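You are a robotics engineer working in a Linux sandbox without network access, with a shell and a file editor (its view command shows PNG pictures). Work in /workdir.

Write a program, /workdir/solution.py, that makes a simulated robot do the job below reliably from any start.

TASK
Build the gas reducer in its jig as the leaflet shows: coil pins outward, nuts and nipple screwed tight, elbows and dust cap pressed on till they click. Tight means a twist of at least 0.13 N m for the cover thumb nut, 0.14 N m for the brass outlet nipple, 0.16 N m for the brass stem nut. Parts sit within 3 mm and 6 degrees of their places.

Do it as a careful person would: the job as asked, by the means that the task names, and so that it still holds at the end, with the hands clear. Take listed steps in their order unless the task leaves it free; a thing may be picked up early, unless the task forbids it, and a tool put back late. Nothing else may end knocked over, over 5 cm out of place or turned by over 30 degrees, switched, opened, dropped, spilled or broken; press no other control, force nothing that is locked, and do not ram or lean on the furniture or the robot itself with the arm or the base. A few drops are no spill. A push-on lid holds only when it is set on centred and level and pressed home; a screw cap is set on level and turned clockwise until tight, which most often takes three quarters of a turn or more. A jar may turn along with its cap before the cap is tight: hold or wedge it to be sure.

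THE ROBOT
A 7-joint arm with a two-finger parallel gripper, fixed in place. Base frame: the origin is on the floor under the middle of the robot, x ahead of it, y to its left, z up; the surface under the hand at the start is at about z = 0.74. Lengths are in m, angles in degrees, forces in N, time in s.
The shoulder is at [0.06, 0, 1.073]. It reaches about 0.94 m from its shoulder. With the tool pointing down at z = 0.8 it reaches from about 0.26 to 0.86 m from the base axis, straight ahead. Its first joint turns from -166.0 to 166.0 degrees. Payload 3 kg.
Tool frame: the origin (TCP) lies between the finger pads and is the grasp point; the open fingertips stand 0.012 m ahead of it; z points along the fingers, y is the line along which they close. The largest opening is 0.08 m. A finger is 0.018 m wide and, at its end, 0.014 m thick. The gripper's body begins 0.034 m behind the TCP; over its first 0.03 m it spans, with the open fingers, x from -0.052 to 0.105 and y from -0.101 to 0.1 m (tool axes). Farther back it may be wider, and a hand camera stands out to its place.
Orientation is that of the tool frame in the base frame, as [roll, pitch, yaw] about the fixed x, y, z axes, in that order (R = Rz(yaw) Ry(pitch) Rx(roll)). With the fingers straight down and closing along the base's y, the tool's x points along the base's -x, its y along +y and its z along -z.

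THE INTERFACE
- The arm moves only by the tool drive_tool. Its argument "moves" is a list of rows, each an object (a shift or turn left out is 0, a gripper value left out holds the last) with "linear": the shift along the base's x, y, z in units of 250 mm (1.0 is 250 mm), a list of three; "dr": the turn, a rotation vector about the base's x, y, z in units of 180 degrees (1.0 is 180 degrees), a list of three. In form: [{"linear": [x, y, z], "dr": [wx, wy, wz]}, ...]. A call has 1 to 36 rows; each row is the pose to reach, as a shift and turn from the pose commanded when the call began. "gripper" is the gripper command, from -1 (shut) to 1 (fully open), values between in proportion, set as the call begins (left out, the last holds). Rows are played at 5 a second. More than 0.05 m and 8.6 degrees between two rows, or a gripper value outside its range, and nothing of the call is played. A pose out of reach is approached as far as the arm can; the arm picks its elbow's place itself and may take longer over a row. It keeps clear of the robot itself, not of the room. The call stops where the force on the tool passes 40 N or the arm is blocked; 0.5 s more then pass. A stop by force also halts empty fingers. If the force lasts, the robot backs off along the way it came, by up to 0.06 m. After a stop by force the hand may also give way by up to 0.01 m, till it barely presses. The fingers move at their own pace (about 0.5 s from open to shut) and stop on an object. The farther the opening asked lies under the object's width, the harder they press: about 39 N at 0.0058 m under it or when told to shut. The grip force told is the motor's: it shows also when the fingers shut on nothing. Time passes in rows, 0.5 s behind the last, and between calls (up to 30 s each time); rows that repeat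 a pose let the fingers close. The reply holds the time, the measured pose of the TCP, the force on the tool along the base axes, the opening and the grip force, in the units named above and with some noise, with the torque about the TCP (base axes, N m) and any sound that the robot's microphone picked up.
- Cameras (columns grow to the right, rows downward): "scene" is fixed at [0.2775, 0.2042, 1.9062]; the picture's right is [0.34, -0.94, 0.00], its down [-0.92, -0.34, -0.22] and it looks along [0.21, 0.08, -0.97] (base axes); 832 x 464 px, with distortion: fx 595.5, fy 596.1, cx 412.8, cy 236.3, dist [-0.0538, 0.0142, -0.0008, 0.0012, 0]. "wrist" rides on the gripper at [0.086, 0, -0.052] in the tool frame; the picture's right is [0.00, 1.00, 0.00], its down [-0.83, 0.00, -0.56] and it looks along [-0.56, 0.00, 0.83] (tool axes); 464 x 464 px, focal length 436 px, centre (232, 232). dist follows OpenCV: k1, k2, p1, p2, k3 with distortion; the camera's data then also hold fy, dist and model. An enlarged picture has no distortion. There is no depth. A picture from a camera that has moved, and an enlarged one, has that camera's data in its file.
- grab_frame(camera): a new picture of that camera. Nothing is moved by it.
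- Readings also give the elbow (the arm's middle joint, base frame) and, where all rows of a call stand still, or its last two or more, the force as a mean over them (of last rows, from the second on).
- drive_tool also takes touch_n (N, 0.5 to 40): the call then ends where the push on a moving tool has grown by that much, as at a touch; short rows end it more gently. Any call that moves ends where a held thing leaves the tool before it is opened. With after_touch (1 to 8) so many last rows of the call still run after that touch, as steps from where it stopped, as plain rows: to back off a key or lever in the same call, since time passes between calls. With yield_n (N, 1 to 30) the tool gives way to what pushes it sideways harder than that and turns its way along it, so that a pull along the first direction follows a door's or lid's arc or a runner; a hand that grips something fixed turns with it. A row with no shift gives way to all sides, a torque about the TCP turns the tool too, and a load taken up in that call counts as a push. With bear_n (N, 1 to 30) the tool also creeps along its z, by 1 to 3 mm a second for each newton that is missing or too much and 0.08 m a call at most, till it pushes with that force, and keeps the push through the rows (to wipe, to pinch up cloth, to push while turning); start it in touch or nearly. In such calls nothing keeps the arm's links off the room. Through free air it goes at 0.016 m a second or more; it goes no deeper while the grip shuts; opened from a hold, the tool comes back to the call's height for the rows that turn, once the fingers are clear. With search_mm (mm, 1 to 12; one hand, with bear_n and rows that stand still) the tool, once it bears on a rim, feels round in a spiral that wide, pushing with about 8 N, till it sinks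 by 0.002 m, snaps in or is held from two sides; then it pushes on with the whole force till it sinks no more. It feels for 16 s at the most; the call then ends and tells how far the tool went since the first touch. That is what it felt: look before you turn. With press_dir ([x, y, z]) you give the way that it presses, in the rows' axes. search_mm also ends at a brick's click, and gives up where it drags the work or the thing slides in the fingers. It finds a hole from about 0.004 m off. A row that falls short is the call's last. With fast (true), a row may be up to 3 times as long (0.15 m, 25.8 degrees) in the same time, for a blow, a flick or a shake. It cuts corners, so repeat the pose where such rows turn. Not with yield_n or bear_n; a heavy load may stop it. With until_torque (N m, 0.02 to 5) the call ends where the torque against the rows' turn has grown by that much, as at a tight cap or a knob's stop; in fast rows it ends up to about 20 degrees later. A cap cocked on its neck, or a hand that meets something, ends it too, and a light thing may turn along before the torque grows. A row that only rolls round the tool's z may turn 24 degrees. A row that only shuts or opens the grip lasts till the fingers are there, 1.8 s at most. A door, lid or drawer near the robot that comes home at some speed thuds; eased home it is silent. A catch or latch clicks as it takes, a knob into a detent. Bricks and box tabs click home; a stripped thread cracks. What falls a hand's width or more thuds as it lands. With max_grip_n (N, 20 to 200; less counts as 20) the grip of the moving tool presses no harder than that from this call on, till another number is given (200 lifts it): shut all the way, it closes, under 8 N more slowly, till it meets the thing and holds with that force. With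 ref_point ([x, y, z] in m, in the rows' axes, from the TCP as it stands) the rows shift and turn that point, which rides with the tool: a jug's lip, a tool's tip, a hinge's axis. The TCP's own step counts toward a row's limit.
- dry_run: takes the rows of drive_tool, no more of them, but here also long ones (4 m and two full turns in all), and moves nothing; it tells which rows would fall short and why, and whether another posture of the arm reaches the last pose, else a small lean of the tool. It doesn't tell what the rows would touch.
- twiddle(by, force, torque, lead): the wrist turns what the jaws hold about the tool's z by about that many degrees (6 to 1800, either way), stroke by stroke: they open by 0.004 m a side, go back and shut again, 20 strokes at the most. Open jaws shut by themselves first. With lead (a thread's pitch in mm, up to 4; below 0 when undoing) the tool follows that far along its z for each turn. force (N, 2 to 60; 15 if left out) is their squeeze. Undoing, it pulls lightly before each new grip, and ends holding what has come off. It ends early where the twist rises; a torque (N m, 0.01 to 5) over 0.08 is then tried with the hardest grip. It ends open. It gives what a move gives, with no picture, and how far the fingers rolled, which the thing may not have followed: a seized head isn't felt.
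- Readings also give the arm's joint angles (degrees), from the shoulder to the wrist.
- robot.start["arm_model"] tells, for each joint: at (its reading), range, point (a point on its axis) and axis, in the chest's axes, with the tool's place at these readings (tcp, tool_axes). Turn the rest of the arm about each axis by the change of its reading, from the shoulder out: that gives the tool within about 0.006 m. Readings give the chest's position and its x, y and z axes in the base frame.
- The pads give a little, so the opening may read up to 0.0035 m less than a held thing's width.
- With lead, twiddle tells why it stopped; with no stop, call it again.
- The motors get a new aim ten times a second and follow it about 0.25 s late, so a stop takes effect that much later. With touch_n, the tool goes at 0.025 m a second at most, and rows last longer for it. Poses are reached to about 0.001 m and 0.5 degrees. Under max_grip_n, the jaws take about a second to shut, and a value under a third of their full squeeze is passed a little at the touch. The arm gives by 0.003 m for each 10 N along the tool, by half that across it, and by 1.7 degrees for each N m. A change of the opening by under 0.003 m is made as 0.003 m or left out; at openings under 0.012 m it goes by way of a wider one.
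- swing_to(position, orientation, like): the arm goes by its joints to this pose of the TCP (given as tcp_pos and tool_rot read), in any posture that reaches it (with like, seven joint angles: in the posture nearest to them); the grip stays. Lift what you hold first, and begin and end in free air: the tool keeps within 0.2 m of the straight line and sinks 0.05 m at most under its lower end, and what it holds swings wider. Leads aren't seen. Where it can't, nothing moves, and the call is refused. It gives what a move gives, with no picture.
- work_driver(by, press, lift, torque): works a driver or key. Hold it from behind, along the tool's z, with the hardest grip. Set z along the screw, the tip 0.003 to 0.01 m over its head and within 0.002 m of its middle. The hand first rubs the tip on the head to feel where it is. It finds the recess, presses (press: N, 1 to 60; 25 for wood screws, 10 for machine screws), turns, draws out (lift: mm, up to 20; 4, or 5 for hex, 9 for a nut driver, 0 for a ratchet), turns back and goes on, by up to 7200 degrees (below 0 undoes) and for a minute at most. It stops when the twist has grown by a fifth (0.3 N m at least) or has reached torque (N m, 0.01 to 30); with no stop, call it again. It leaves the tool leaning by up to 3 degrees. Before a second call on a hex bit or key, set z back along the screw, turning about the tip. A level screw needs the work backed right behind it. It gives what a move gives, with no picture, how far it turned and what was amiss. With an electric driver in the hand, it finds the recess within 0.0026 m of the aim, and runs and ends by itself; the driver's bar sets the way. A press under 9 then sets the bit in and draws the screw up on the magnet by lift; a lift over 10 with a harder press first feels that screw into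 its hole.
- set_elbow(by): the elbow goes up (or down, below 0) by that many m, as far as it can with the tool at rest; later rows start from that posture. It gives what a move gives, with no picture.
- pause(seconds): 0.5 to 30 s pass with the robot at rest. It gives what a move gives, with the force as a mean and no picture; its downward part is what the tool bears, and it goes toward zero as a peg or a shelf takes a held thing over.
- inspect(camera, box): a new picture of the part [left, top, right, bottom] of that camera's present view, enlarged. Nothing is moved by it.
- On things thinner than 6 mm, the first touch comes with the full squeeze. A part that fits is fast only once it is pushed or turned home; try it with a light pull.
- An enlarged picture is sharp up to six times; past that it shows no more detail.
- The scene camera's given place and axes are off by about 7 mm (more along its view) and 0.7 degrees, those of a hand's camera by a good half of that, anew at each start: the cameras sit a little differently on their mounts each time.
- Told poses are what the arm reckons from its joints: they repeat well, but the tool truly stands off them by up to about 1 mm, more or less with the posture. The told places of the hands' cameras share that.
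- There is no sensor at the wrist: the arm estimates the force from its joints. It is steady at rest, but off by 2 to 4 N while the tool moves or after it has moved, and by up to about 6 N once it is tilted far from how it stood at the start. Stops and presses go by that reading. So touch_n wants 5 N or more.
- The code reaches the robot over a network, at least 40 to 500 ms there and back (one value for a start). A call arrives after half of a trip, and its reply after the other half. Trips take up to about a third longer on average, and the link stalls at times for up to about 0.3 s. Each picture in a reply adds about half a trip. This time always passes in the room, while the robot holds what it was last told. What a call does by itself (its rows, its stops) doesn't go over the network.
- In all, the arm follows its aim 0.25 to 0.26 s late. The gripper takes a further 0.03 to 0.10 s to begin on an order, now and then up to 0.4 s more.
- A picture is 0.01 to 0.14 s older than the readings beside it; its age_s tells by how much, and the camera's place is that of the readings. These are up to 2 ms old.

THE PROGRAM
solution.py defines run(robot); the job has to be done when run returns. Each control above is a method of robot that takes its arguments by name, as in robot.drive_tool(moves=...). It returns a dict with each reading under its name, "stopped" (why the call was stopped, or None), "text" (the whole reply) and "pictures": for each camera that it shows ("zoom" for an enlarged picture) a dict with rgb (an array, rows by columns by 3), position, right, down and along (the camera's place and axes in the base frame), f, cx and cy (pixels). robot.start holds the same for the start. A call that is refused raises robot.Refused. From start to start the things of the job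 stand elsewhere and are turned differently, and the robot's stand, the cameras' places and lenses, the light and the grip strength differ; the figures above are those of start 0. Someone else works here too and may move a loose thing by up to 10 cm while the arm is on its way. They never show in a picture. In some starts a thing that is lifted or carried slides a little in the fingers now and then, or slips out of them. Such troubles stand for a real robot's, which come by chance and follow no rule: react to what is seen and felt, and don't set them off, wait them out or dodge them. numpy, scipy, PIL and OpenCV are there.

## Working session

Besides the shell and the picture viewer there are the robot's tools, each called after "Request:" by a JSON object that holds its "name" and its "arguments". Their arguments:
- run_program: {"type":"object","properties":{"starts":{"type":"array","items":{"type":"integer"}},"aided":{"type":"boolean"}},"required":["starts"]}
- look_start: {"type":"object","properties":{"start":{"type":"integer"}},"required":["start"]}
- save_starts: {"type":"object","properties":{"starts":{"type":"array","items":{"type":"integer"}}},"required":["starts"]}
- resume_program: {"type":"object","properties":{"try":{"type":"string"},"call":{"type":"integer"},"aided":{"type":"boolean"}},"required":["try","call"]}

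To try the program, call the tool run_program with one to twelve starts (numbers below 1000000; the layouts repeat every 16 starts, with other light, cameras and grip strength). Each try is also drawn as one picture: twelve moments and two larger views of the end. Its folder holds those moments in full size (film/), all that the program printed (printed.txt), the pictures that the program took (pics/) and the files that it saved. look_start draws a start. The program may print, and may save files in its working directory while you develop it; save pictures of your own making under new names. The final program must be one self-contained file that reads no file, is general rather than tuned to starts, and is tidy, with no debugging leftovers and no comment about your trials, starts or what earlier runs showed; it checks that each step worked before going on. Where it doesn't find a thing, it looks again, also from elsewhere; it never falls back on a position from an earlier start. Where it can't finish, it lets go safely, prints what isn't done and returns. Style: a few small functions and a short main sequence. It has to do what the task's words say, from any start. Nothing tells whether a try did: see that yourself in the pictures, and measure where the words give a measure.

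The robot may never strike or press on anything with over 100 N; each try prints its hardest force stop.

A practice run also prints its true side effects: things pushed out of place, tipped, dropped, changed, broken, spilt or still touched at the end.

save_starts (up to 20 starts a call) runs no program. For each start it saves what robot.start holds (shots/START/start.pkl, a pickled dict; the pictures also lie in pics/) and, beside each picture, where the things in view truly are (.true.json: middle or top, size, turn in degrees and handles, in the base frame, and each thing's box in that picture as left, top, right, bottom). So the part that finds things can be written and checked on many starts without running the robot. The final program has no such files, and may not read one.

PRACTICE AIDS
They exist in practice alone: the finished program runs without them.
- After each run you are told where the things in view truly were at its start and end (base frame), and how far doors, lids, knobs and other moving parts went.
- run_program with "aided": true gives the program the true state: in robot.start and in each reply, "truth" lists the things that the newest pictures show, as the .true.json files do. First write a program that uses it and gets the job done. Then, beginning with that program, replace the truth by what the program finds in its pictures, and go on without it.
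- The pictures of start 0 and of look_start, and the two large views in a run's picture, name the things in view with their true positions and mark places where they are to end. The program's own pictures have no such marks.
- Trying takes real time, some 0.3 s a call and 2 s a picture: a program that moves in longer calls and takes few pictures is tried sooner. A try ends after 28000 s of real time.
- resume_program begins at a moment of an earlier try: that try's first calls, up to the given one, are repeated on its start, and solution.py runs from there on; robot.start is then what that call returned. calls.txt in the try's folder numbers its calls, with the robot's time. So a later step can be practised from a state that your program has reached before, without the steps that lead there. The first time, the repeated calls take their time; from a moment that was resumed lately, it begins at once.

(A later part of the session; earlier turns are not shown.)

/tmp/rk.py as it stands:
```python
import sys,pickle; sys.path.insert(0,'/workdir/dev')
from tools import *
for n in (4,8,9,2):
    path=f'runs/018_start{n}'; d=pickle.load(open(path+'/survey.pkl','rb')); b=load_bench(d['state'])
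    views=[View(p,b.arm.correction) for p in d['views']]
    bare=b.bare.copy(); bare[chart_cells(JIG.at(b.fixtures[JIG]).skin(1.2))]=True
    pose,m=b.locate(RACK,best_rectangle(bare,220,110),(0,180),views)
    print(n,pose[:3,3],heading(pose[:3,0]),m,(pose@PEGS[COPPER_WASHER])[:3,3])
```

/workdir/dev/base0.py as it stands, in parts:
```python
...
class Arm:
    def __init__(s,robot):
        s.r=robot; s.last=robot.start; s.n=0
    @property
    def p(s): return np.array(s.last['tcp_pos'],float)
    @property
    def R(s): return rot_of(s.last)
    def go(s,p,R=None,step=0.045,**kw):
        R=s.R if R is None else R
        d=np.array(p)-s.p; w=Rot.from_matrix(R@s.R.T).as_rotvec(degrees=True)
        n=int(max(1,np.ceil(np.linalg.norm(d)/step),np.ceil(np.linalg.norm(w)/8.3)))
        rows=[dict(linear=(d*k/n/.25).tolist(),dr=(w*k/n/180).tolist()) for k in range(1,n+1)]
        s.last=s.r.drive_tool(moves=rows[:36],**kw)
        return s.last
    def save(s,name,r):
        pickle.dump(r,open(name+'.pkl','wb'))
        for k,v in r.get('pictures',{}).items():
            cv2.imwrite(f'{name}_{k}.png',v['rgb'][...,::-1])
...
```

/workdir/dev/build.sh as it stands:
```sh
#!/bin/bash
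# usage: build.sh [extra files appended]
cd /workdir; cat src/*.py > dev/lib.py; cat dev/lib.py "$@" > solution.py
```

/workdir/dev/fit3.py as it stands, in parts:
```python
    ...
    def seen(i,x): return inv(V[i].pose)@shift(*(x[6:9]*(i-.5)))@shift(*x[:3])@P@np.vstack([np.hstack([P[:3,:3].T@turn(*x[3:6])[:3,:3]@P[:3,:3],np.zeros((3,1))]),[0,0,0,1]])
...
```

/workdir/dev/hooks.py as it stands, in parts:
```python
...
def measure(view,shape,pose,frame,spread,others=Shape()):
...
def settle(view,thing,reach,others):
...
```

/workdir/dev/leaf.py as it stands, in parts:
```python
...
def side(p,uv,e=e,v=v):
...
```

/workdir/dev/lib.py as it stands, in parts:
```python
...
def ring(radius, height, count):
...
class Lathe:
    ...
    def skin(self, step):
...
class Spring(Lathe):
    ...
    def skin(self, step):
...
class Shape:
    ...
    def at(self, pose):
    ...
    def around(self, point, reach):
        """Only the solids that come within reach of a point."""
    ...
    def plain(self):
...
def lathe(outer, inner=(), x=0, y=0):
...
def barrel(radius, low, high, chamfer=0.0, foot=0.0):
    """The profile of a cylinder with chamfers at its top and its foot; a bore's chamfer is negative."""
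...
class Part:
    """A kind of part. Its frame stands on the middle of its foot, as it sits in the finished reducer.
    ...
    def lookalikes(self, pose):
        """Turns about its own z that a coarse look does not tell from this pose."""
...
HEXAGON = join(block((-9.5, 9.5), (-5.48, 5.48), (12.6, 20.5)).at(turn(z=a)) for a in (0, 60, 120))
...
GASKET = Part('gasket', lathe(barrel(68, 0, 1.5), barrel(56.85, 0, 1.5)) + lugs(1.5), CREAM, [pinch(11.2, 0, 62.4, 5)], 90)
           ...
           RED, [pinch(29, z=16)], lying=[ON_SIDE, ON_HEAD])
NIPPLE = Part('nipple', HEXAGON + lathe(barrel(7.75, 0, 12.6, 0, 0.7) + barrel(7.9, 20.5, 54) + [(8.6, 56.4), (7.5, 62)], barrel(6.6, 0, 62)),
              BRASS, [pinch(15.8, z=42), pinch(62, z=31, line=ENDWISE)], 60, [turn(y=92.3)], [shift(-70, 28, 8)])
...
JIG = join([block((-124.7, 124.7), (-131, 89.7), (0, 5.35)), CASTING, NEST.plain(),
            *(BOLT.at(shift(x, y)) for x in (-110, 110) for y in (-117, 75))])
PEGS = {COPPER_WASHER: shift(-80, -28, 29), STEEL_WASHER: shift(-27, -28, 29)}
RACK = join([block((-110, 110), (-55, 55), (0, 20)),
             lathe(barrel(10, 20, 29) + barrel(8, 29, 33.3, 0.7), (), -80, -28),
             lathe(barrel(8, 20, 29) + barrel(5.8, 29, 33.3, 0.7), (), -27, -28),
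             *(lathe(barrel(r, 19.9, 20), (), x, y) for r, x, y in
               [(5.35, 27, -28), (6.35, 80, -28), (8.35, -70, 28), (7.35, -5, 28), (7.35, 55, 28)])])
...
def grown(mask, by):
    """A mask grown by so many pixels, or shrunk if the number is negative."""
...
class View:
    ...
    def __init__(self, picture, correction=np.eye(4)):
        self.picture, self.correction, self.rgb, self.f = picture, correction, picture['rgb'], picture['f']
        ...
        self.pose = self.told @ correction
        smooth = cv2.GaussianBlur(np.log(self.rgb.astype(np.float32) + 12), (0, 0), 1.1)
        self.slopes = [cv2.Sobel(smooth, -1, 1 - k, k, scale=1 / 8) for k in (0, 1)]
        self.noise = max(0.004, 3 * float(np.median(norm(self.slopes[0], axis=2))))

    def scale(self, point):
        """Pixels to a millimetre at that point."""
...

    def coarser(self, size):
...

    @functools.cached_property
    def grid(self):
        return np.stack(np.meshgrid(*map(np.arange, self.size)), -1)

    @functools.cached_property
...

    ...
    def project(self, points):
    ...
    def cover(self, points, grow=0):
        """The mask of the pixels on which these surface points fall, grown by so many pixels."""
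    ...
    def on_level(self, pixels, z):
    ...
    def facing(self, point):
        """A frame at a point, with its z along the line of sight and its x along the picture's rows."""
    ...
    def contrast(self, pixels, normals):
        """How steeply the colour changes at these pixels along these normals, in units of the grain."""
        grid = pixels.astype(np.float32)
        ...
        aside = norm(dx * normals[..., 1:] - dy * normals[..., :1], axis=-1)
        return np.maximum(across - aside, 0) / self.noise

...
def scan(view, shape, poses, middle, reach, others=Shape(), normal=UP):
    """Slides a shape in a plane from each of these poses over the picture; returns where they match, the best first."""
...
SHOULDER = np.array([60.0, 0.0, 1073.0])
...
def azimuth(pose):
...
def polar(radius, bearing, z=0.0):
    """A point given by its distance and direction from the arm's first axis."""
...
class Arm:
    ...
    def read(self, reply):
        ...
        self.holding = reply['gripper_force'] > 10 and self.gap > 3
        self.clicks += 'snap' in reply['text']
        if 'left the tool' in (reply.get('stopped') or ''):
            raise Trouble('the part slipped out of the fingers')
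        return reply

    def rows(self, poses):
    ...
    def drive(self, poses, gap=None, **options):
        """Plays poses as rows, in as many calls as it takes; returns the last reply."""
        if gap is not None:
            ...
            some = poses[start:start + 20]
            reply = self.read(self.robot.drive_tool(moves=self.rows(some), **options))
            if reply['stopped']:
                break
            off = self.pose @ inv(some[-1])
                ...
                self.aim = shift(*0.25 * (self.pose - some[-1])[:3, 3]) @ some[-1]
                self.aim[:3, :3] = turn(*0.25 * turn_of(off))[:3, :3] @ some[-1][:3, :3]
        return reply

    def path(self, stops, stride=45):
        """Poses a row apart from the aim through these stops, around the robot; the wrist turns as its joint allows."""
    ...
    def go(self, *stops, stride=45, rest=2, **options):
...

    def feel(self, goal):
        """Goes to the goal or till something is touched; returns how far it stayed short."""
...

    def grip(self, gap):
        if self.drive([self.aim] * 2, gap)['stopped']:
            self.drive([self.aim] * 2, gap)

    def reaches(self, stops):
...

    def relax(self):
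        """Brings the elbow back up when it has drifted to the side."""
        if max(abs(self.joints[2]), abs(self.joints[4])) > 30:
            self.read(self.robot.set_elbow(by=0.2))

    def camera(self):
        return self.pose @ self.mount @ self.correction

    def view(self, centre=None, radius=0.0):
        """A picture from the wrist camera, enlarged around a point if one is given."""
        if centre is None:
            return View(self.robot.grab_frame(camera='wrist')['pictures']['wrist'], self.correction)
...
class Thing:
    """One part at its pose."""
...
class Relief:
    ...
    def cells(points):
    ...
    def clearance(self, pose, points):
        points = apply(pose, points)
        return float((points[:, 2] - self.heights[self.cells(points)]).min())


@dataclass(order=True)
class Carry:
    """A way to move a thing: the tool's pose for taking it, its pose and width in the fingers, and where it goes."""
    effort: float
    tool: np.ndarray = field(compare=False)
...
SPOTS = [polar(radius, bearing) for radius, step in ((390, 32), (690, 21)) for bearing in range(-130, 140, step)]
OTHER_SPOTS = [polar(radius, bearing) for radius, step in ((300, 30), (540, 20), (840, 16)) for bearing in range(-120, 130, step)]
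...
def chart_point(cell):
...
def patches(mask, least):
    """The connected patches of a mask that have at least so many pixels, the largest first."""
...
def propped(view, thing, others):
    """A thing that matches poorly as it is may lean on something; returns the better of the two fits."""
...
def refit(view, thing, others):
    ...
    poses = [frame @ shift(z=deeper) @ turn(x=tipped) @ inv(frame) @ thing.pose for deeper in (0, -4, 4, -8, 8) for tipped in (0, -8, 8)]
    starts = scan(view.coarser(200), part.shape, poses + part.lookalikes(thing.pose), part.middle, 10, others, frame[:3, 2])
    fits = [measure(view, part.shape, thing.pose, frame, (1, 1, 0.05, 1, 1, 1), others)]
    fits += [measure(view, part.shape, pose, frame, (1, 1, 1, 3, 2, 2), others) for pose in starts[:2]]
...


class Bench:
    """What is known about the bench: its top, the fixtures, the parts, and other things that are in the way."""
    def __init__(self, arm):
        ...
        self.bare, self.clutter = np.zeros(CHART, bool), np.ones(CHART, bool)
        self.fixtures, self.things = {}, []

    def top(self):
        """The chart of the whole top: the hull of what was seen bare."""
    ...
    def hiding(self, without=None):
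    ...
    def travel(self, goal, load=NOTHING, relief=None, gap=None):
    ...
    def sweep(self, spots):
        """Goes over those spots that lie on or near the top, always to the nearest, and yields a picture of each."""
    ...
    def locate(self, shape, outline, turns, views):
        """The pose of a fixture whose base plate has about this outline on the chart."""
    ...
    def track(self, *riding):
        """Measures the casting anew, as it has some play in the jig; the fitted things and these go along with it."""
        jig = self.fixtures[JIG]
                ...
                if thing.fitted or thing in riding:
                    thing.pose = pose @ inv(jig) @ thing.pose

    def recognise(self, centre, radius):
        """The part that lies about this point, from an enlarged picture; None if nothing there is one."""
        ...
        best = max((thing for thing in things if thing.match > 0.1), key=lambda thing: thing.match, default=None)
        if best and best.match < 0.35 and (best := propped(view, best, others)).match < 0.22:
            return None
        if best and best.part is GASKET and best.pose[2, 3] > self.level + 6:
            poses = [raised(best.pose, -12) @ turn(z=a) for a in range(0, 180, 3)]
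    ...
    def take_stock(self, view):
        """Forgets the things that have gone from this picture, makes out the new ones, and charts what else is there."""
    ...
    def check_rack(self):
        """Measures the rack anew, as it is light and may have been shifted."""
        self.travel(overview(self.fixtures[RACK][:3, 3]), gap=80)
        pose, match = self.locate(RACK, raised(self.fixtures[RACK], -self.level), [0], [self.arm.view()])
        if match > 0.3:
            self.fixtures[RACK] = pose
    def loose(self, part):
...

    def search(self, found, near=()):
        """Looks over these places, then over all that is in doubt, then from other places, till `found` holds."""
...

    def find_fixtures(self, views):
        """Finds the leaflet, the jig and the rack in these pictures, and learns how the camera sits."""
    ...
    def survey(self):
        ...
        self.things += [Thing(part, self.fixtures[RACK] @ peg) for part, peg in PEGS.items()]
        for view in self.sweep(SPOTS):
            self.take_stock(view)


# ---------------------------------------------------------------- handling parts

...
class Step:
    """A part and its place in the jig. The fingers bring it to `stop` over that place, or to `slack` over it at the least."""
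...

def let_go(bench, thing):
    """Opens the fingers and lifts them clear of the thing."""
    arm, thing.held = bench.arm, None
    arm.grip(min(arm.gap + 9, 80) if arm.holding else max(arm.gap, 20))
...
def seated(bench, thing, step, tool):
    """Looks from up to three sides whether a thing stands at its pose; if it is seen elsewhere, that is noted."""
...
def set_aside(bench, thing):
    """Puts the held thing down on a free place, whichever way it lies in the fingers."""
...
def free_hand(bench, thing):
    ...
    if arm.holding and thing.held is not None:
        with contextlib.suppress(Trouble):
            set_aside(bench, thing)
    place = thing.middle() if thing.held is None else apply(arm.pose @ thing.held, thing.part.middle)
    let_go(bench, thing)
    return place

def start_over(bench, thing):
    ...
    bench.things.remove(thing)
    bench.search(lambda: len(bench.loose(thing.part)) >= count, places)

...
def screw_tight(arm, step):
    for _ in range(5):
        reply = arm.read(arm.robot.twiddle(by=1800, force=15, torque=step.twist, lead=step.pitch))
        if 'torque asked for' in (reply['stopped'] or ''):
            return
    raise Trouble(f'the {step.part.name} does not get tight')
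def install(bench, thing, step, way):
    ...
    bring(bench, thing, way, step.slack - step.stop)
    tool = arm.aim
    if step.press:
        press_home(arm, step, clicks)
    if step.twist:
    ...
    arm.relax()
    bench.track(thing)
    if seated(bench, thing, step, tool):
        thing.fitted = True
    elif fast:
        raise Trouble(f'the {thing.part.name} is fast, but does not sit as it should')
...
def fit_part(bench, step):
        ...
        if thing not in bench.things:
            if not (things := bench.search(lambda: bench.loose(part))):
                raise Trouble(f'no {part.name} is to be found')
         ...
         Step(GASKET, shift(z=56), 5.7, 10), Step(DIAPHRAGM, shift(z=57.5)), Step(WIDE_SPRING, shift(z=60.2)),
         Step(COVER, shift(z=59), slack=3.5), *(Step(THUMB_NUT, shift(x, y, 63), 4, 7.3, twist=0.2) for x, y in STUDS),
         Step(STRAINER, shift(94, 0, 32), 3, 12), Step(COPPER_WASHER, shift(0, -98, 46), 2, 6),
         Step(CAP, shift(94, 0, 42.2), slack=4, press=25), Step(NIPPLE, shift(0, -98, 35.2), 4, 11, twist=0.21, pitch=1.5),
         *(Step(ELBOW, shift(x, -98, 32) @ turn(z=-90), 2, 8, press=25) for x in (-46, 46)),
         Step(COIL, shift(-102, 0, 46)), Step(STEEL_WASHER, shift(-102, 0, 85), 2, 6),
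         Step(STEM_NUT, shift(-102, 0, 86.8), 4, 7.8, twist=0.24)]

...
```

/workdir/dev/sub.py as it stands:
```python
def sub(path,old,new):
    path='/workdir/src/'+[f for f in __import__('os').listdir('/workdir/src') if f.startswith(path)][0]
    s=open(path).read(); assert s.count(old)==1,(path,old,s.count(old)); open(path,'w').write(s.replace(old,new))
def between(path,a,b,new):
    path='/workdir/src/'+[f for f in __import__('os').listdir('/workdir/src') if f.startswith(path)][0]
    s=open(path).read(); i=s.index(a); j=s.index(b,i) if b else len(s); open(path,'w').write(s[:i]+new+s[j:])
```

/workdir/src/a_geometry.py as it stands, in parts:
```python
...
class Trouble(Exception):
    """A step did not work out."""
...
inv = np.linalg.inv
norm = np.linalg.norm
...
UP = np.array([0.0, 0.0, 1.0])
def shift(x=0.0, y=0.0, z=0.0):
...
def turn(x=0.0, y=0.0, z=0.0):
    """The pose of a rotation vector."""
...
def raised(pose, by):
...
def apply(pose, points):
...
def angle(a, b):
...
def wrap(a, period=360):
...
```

View /tmp/s.jpg

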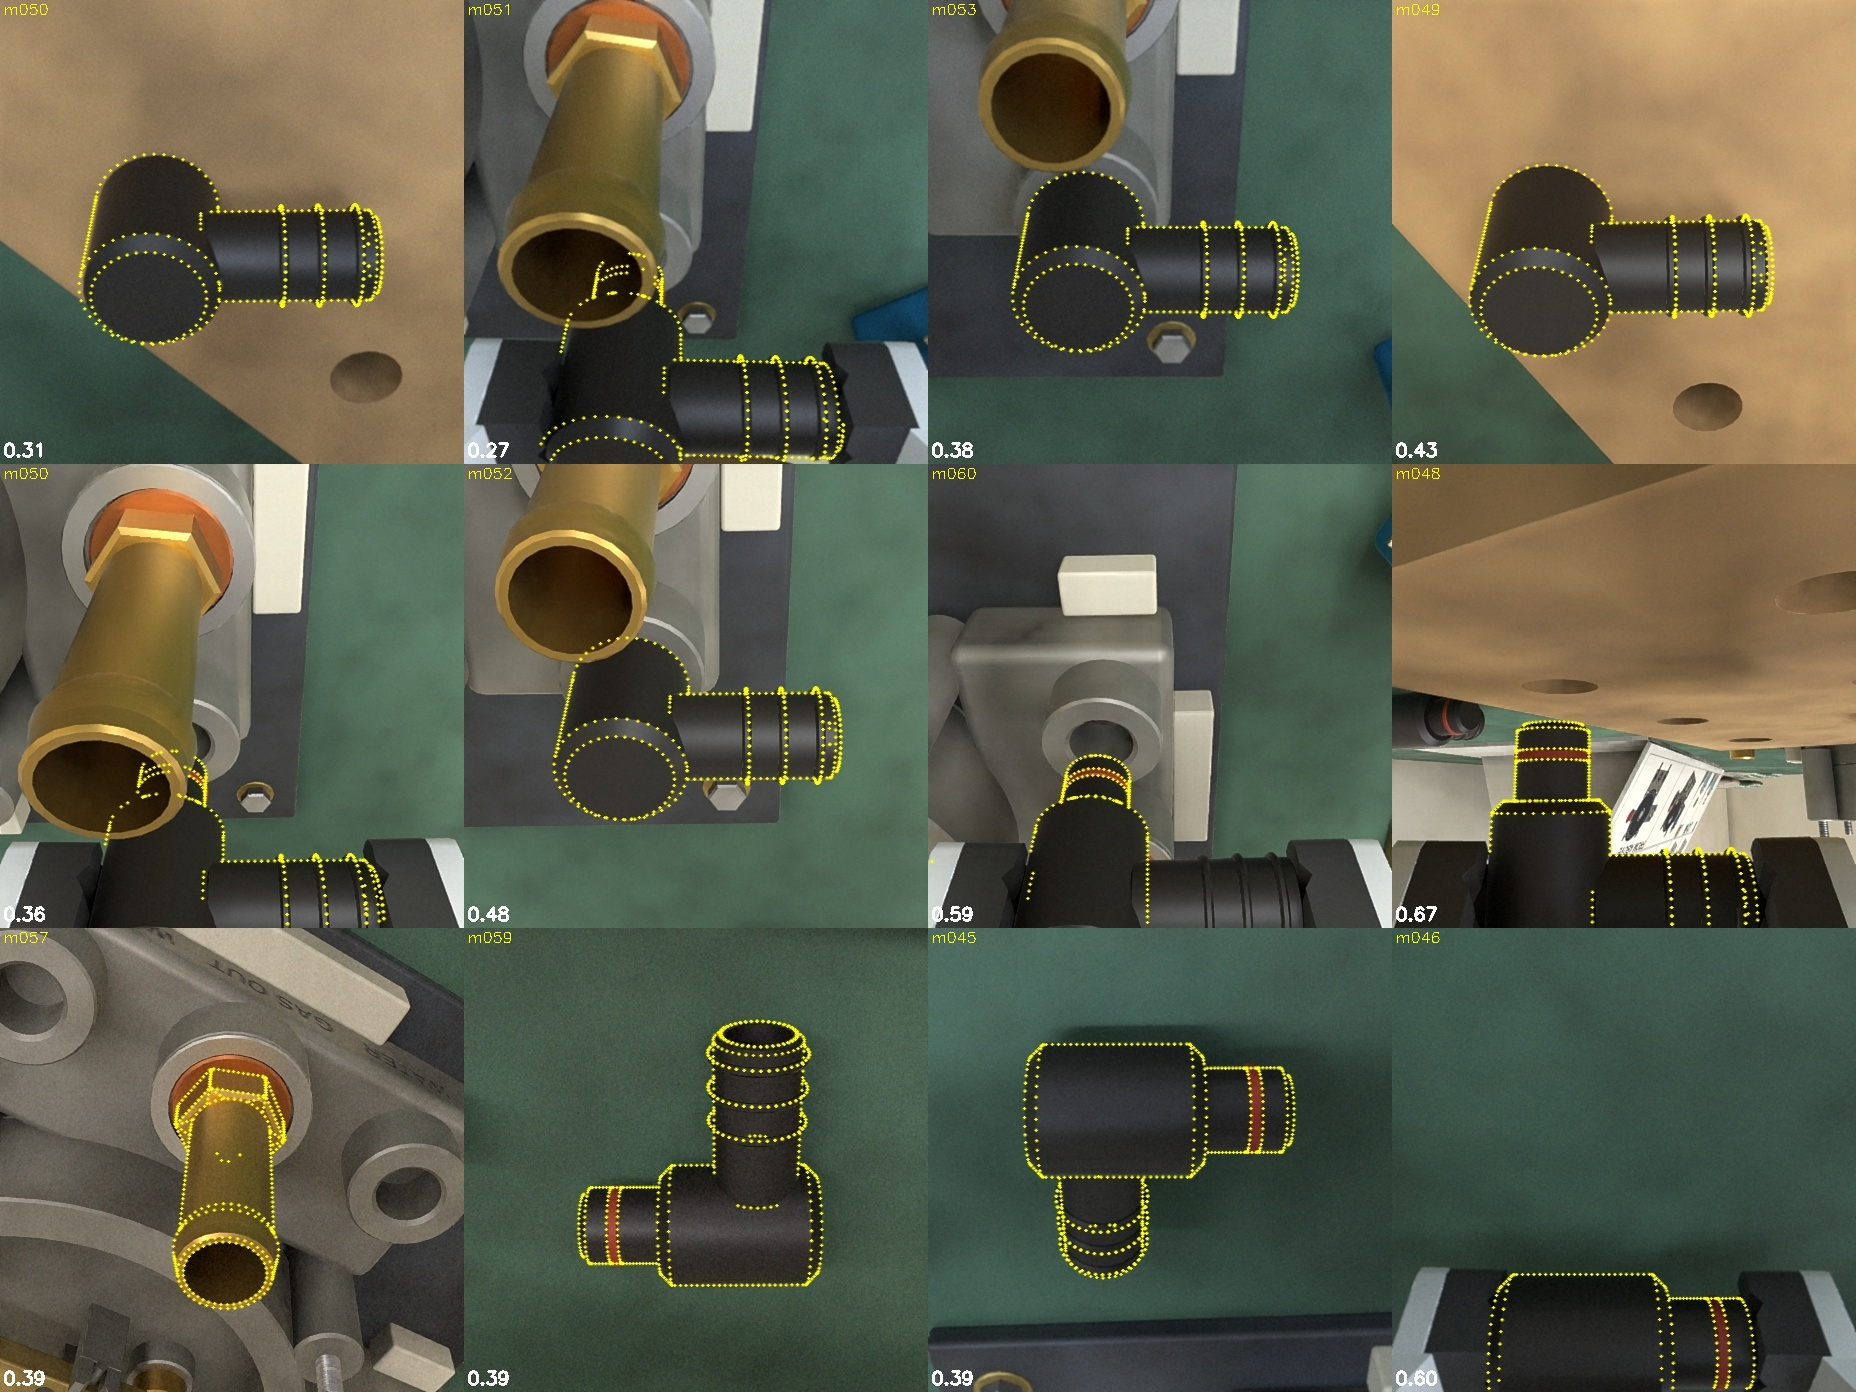

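```bash
cd /workdir; cp -r src /tmp/src_019; cat > /tmp/e.py <<'E'
import sys; sys.path.insert(0,'/workdir/dev')
from sub import *
# lighter views
sub('d',"""        smooth = cv2.GaussianBlur(np.log(self.rgb.astype(np.float32) + 12), (0, 0), 1.1)
        self.slopes = [cv2.Sobel(smooth, -1, 1 - k, k, scale=1 / 8) for k in (0, 1)]
        self.noise = max(0.004, 3 * float(np.median(norm(self.slopes[0], axis=2))))
""","")
sub('d',"""    @functools.cached_property
    def grid(self):
        return np.stack(np.meshgrid(*map(np.arange, self.size)), -1)
""","""    @property
    def grid(self):
        return np.stack(np.meshgrid(*map(np.arange, self.size)), -1)

    @functools.cached_property
    def slopes(self):
        \"\"\"How steeply the colour changes along the rows and the columns, in units of the grain.\"\"\"
        smooth = cv2.GaussianBlur(np.log(self.rgb.astype(np.float32) + 12), (0, 0), 1.1)
        slopes = [cv2.Sobel(smooth, -1, 1 - k, k, scale=1 / 8) for k in (0, 1)]
        noise = max(0.004, 3 * float(np.median(norm(slopes[0], axis=2))))
        return [slope / noise for slope in slopes]
""")
sub('d','''        """How steeply the colour changes at these pixels along these normals, in units of the grain."""''','''        """How steeply the colour changes at these pixels along these normals."""''')
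sub('d',"np.maximum(across - aside, 0) / self.noise","np.maximum(across - aside, 0)")
# nipple hides what is behind it
sub('c',"""NIPPLE = Part('nipple', HEXAGON + lathe(""","""NIPPLE = Part('nipple', HEXAGON + lathe(barrel(6, 1, 55)).plain()
              + lathe(""")
# no flips in the fingers
sub('g',"""    starts = scan(view.coarser(200), part.shape, poses + part.lookalikes(thing.pose), part.middle, 10, others, frame[:3, 2])
""","""    poses += part.lookalikes(thing.pose) if part.period < 360 else []
    starts = scan(view.coarser(200), part.shape, poses, part.middle, 10, others, frame[:3, 2])
""")
sub('g',"""        if best and best.match < 0.35 and (best := propped(view, best, others)).match < 0.22:
            return None
        if best and best.part is GASKET""","""        if best and best.match < 0.35 and others.around(best.middle(), best.part.radius + 3).solids:
            best = propped(view, best, others)
        if not best or best.match < 0.22:
            return None
        if best.part is GASKET""")
# arm
sub('e',"""        self.clicks += 'snap' in reply['text']
        if 'left the tool' in (reply.get('stopped') or ''):
""","""        self.clicks += 'snap' in reply['text']
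        self.stopped = reply.get('stopped') or 'out of reach' * ('out of reach' in reply['text'])
        if 'left the tool' in self.stopped:
""")
sub('e',"""            raise Trouble('the part slipped out of the fingers')
        return reply
""","""            raise Trouble('the part slipped out of the fingers')
""")
sub('e','''in as many calls as it takes; returns the last reply."""''','''in as many calls as it takes."""''')
sub('e',"""            reply = self.read(self.robot.drive_tool(moves=self.rows(some), **options))
            if reply['stopped']:
""","""            self.read(self.robot.drive_tool(moves=self.rows(some), **options))
            if self.stopped:
""")
sub('e',"""@ some[-1][:3, :3]
        return reply
""","""@ some[-1][:3, :3]
""")
between('e',"    def go(","    def feel",'''    def go(self, *stops, rest=2, gap=None):
        poses = self.path(stops)
        self.drive(poses + poses[-1:] * rest, gap)
        if self.stopped:
            raise Trouble(f'the arm was stopped: {self.stopped}')

''')
sub('e',"""        if self.drive([self.aim] * 2, gap)['stopped']:
""","""        self.drive([self.aim] * 2, gap)
        if self.stopped:
""")
between('e',"    def relax","    def camera",'''    def relax(self):
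        """Brings the wrist back when it has flipped over, and the elbow up when it has drifted to the side."""
        if abs(self.joints[4]) > 100:
            self.drive(self.path([raised(self.aim, 150)]))
            bearing = float(azimuth(self.aim))
            self.read(self.robot.swing_to(position=(polar(420, bearing, 1060) / 1000).tolist(),
                                          orientation=[180, 0, wrap(bearing + 180)], like=[bearing, -20, 0, 140, 0, 50, 0]))
        elif max(abs(self.joints[2]), abs(self.joints[4])) > 30:
            self.read(self.robot.set_elbow(by=0.2))

''')
sub('h',"""        reply = arm.read(arm.robot.twiddle(by=1800, force=15, torque=step.twist, lead=step.pitch))
        if 'torque asked for' in (reply['stopped'] or ''):
""","""        arm.read(arm.robot.twiddle(by=1800, force=15, torque=step.twist, lead=step.pitch))
        if 'torque asked for' in arm.stopped:
""")
# finder
sub('f',"""        return float((points[:, 2] - self.heights[self.cells(points)]).min())
""","""        return float((points[:, 2] - self.heights[self.cells(points)]).min())

    def under(self, view, pixel):
        \"\"\"The point that a pixel looks at.\"\"\"
        points = np.array([view.on_level(pixel, z) for z in np.arange(self.level + 110, self.level - 2, -2)])
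        return points[np.argmax(points[:, 2] <= self.heights[self.cells(points)])]
""")
sub('g',"class Bench:",'''def tumbled(view, part, ground):
    """Fits a part that lies any way round on or over a point to the picture."""
    tips = [np.eye(4)] + [turn(*way) for way in ring(25, 0, 6)]
    turns = [tip @ turn(z=yaw) @ way for tip in tips for way in [np.eye(4)] + part.lying
             for yaw in range(0, part.period if abs(way[2, 2]) > 0.99 else 360, 6 if part.radius > 60 else 15)]
    middles = [view.on_level(view.project(ground), ground[2] + z) for z in (-15, 10, 35)]
    poses = [shift(*middle) @ way @ shift(*-part.middle) for middle in middles for way in turns]
    fits = [measure(view, part.shape, pose, view.facing(apply(pose, part.middle)), (2, 2, 12, 10, 10, 10))
            for pose in scan(view.coarser(112), part.shape, poses, part.middle, 0.5 * part.radius + 4)[:8]]
    return Thing(part, *max(fits, key=lambda pair: pair[1], default=(poses[0], 0.0)))


def changes(view, before, region, size):
    """Pixels in a region around which a picture has edges that an earlier one from the same place has not."""
    fresh = (view.edginess - [cv2.dilate(layer, np.ones((5, 5))) for layer in before.edginess]).max(0)
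    score = cv2.GaussianBlur(np.float32((fresh > 0.4) & region), (0, 0), 0.8 * size) * size
    for _ in range(3):
        _, most, _, pixel = cv2.minMaxLoc(score)
        if most > 0.2:
            yield pixel
        cv2.circle(score, pixel, int(2 * size), 0, -1)


class Bench:''')
sub('g',"self.fixtures, self.things = {}, []","self.fixtures, self.portraits, self.things = {}, {}, []")
sub('g','''        """Measures the casting anew, as it has some play in the jig; the fitted things and these go along with it."""''',
'''        """Measures the casting anew, as it has some play in the jig, and returns the picture.

        The fitted things and these go along with it.
        """''')
sub('g',"""                    thing.pose = pose @ inv(jig) @ thing.pose
""","""                    thing.pose = pose @ inv(jig) @ thing.pose
        return view
""")
sub('g',"""        pose, match = self.locate(RACK, raised(self.fixtures[RACK], -self.level), [0], [self.arm.view()])
""","""        self.portraits[RACK] = self.arm.view()
        pose, match = self.locate(RACK, raised(self.fixtures[RACK], -self.level), [0], [self.portraits[RACK]])
""")
between('g',"    def search(","    def find_fixtures",'''    def rummage(self, lost):
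        """Looks for a lost thing on the jig and the rack: where it was, and where they differ from their portraits."""
        arm, part, relief, found = self.arm, lost.part, self.relief(), []
        for shape, before in self.portraits.items():
            self.travel(before.told @ inv(arm.mount), gap=80)
            view, middle = arm.view(), self.fixtures[shape][:3, 3]
            size = part.radius * view.scale(middle)
            for pixel in changes(view, before, view.cover(shape.at(self.fixtures[shape]).skin(1.2), size + 3), size):
                ground = relief.under(view, pixel)
                found.append(tumbled(arm.view(ground, 1.5 * part.radius + 8), part, ground))
            if shape is RACK and part in PEGS:
                thing = Thing(part, self.fixtures[RACK] @ PEGS[part])
                found.append(settle(arm.view(thing.middle(), part.radius + 9), thing, 2, self.hiding()))
                found[-1].match -= 0.2
        found = [thing for thing in found if thing.match > 0.28 and not any(
            other.part is part and norm(other.middle() - thing.middle()) < 10 for other in self.things)]
        self.things += sorted(found, key=lambda thing: -thing.match)[:1]

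    def doubtful(self):
        """The places in reach where there is something that has not been made out."""
        middles = [chart_point(np.argwhere(patch).mean(0)) for patch in patches(self.clutter & grown(self.top(), -2), 8)]
        return [point for point in middles if norm((point - SHOULDER)[:2]) < 920]

    def search(self, part, count=1, near=()):
        """Looks for parts of a kind till so many are known: at these places, on the fixtures, then all over the bench."""
        def look(spots):
            views = self.sweep(spots)
            while len(self.loose(part)) < count and (view := next(views, None)):
                self.take_stock(view)

        look(near)
        if len(self.loose(part)) < count:
            self.rummage(part)
        for spots in (self.doubtful, lambda: SPOTS, self.doubtful, lambda: OTHER_SPOTS):
            look(spots())
        return self.loose(part)

''')
sub('g','''    def rummage(self, lost):
        """Looks for a lost thing on the jig and the rack: where it was, and where they differ from their portraits."""
        arm, part, relief, found = self.arm, lost.part, self.relief(), []''','''    def rummage(self, part):
        """Looks for a part on the jig and the rack: where they differ from their portraits, and on its peg."""
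        arm, relief, found = self.arm, self.relief(), []''')
sub('g',"""        for view in self.sweep(SPOTS):
            self.take_stock(view)
""","""        for view in self.sweep(SPOTS):
            self.take_stock(view)
        self.check_rack()
        self.portraits[JIG] = self.track()
""")
sub('h',"    bench.search(lambda: len(bench.loose(thing.part)) >= count, places)","    bench.search(thing.part, count, places)")
sub('h',"bench.search(lambda: bench.loose(part))","bench.search(part)")
sub('h',"""        with contextlib.suppress(Trouble):
            set_aside(bench, thing)
""","""        with contextlib.suppress(Trouble):
            arm.relax()
            set_aside(bench, thing)
""")
sub('h',"""    let_go(bench, thing)
    return place
""","""    with contextlib.suppress(Trouble):
        let_go(bench, thing)
    arm.relax()
    return place
""")
sub('h',"""    tool = arm.aim
    if step.press:
""","""    tool, seen = arm.aim, inv(thing.held)
    if fast and angle(seen[:3, 2], -UP) > 6 or step.twist and norm(seen[:2, 3]) > 2.5:
        raise Trouble(f'the {thing.part.name} has slid in the fingers')
    if step.press:
""")
sub('h',"""    bench.track(thing)
    if seated(bench, thing, step, tool):
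        thing.fitted = True
""","""    portrait = bench.track(thing)
    if seated(bench, thing, step, tool):
        thing.fitted, bench.portraits[JIG] = True, portrait
""")
sub('h',"shift(x, y, 63), 4, 7.3","shift(x, y, 63), 4, 8.5")
sub('h',"shift(-102, 0, 86.8), 4, 7.8","shift(-102, 0, 86.8), 4, 9")
sub('h',"Step(NIPPLE, shift(0, -98, 35.2), 4","Step(NIPPLE, shift(0, -98, 35.2) @ turn(z=6), 4")
E
python /tmp/e.py; bash dev/build.sh dev/hooks.py; python -c "import solution"; grep -n "noise\|\.grid" src/*.py | cut -c1-150; python /tmp/rk.py
```

```text
src/d_fitting.py:41:        noise = max(0.004, 3 * float(np.median(norm(slopes[0], axis=2))))
src/d_fitting.py:42:        return [slope / noise for slope in slopes]
src/d_fitting.py:53:        contrast = np.array([self.contrast(self.grid, way[:2]) for way in ring(1, 0, 16)[:8]], np.float32)
src/g_seeing.py:67:    pixel, radius = cv2.minEnclosingCircle(np.float32(view.grid[patch]))
src/g_seeing.py:169:        ground = view.on_level(view.grid, self.level)
src/g_seeing.py:178:        self.bare[chart_cells(view.on_level(view.grid[grown(~self.busy(view), -2)], self.level))] = True
src/g_seeing.py:239:        patch = strange & (norm(small.grid - small.project(centre), axis=2) < (radius + 3) * small.scale(centre))
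src/g_seeing.py:262:            pixel, radius = cv2.minEnclosingCircle(np.float32(view.grid[found[0]]))
src/g_seeing.py:270:        cells = chart_cells(view.on_level(view.grid, self.level))
4 [743.2  203.75 738.27] -44.92900749020947 0.6259477872426578 [666.79 240.43 767.27]
8 [742.81 132.43 738.28] -45.1490452978578 0.5016254900418731 [666.53 169.4  767.27]
9 [679.72 269.06 739.17] -45.4367274095606 0.6671727416061993 [603.64 306.41 768.17]
2 [612.57 220.72 739.7 ] -36.75208977816697 0.5934133089871904 [531.72 246.16 768.7 ]
```

```bash
cd /workdir && ls && wc -l src/*.py dev/*.py | tail -50 && free -m
```

```text
dev
pics
runs
shots
solution.py
src
start0
    81 src/a_geometry.py
   167 src/b_solids.py
   139 src/c_parts.py
   191 src/d_fitting.py
   140 src/e_arm.py
   125 src/f_bench.py
   363 src/g_seeing.py
   289 src/h_work.py
    54 dev/base0.py
    16 dev/dbg1.py
    35 dev/exp18.py
    12 dev/exp19.py
    24 dev/fit2.py
    24 dev/fit3.py
    42 dev/fitjig.py
     8 dev/fitjig2.py
    56 dev/fitparts.py
    14 dev/hand.py
   102 dev/hooks.py
    17 dev/leaf.py
  1495 dev/lib.py
    27 dev/meas.py
    63 dev/old_work.py
    25 dev/plan.py
    14 dev/rec.py
    15 dev/sheet.py
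     6 dev/sub.py
     5 dev/sw.py
    36 dev/t1.py
    13 dev/t1a.py
    39 dev/t1b.py
    12 dev/t2.py
     9 dev/t3.py
     9 dev/t4.py
    65 dev/tools.py
    25 dev/tri.py
    17 dev/truth.py
    22 dev/var.py
    27 dev/var2.py
    25 dev/var3.py
  3848 total
               total        used        free      shared  buff/cache   available
Mem:            3984         364        3353          13         495        3619
Swap:              0           0           0
```

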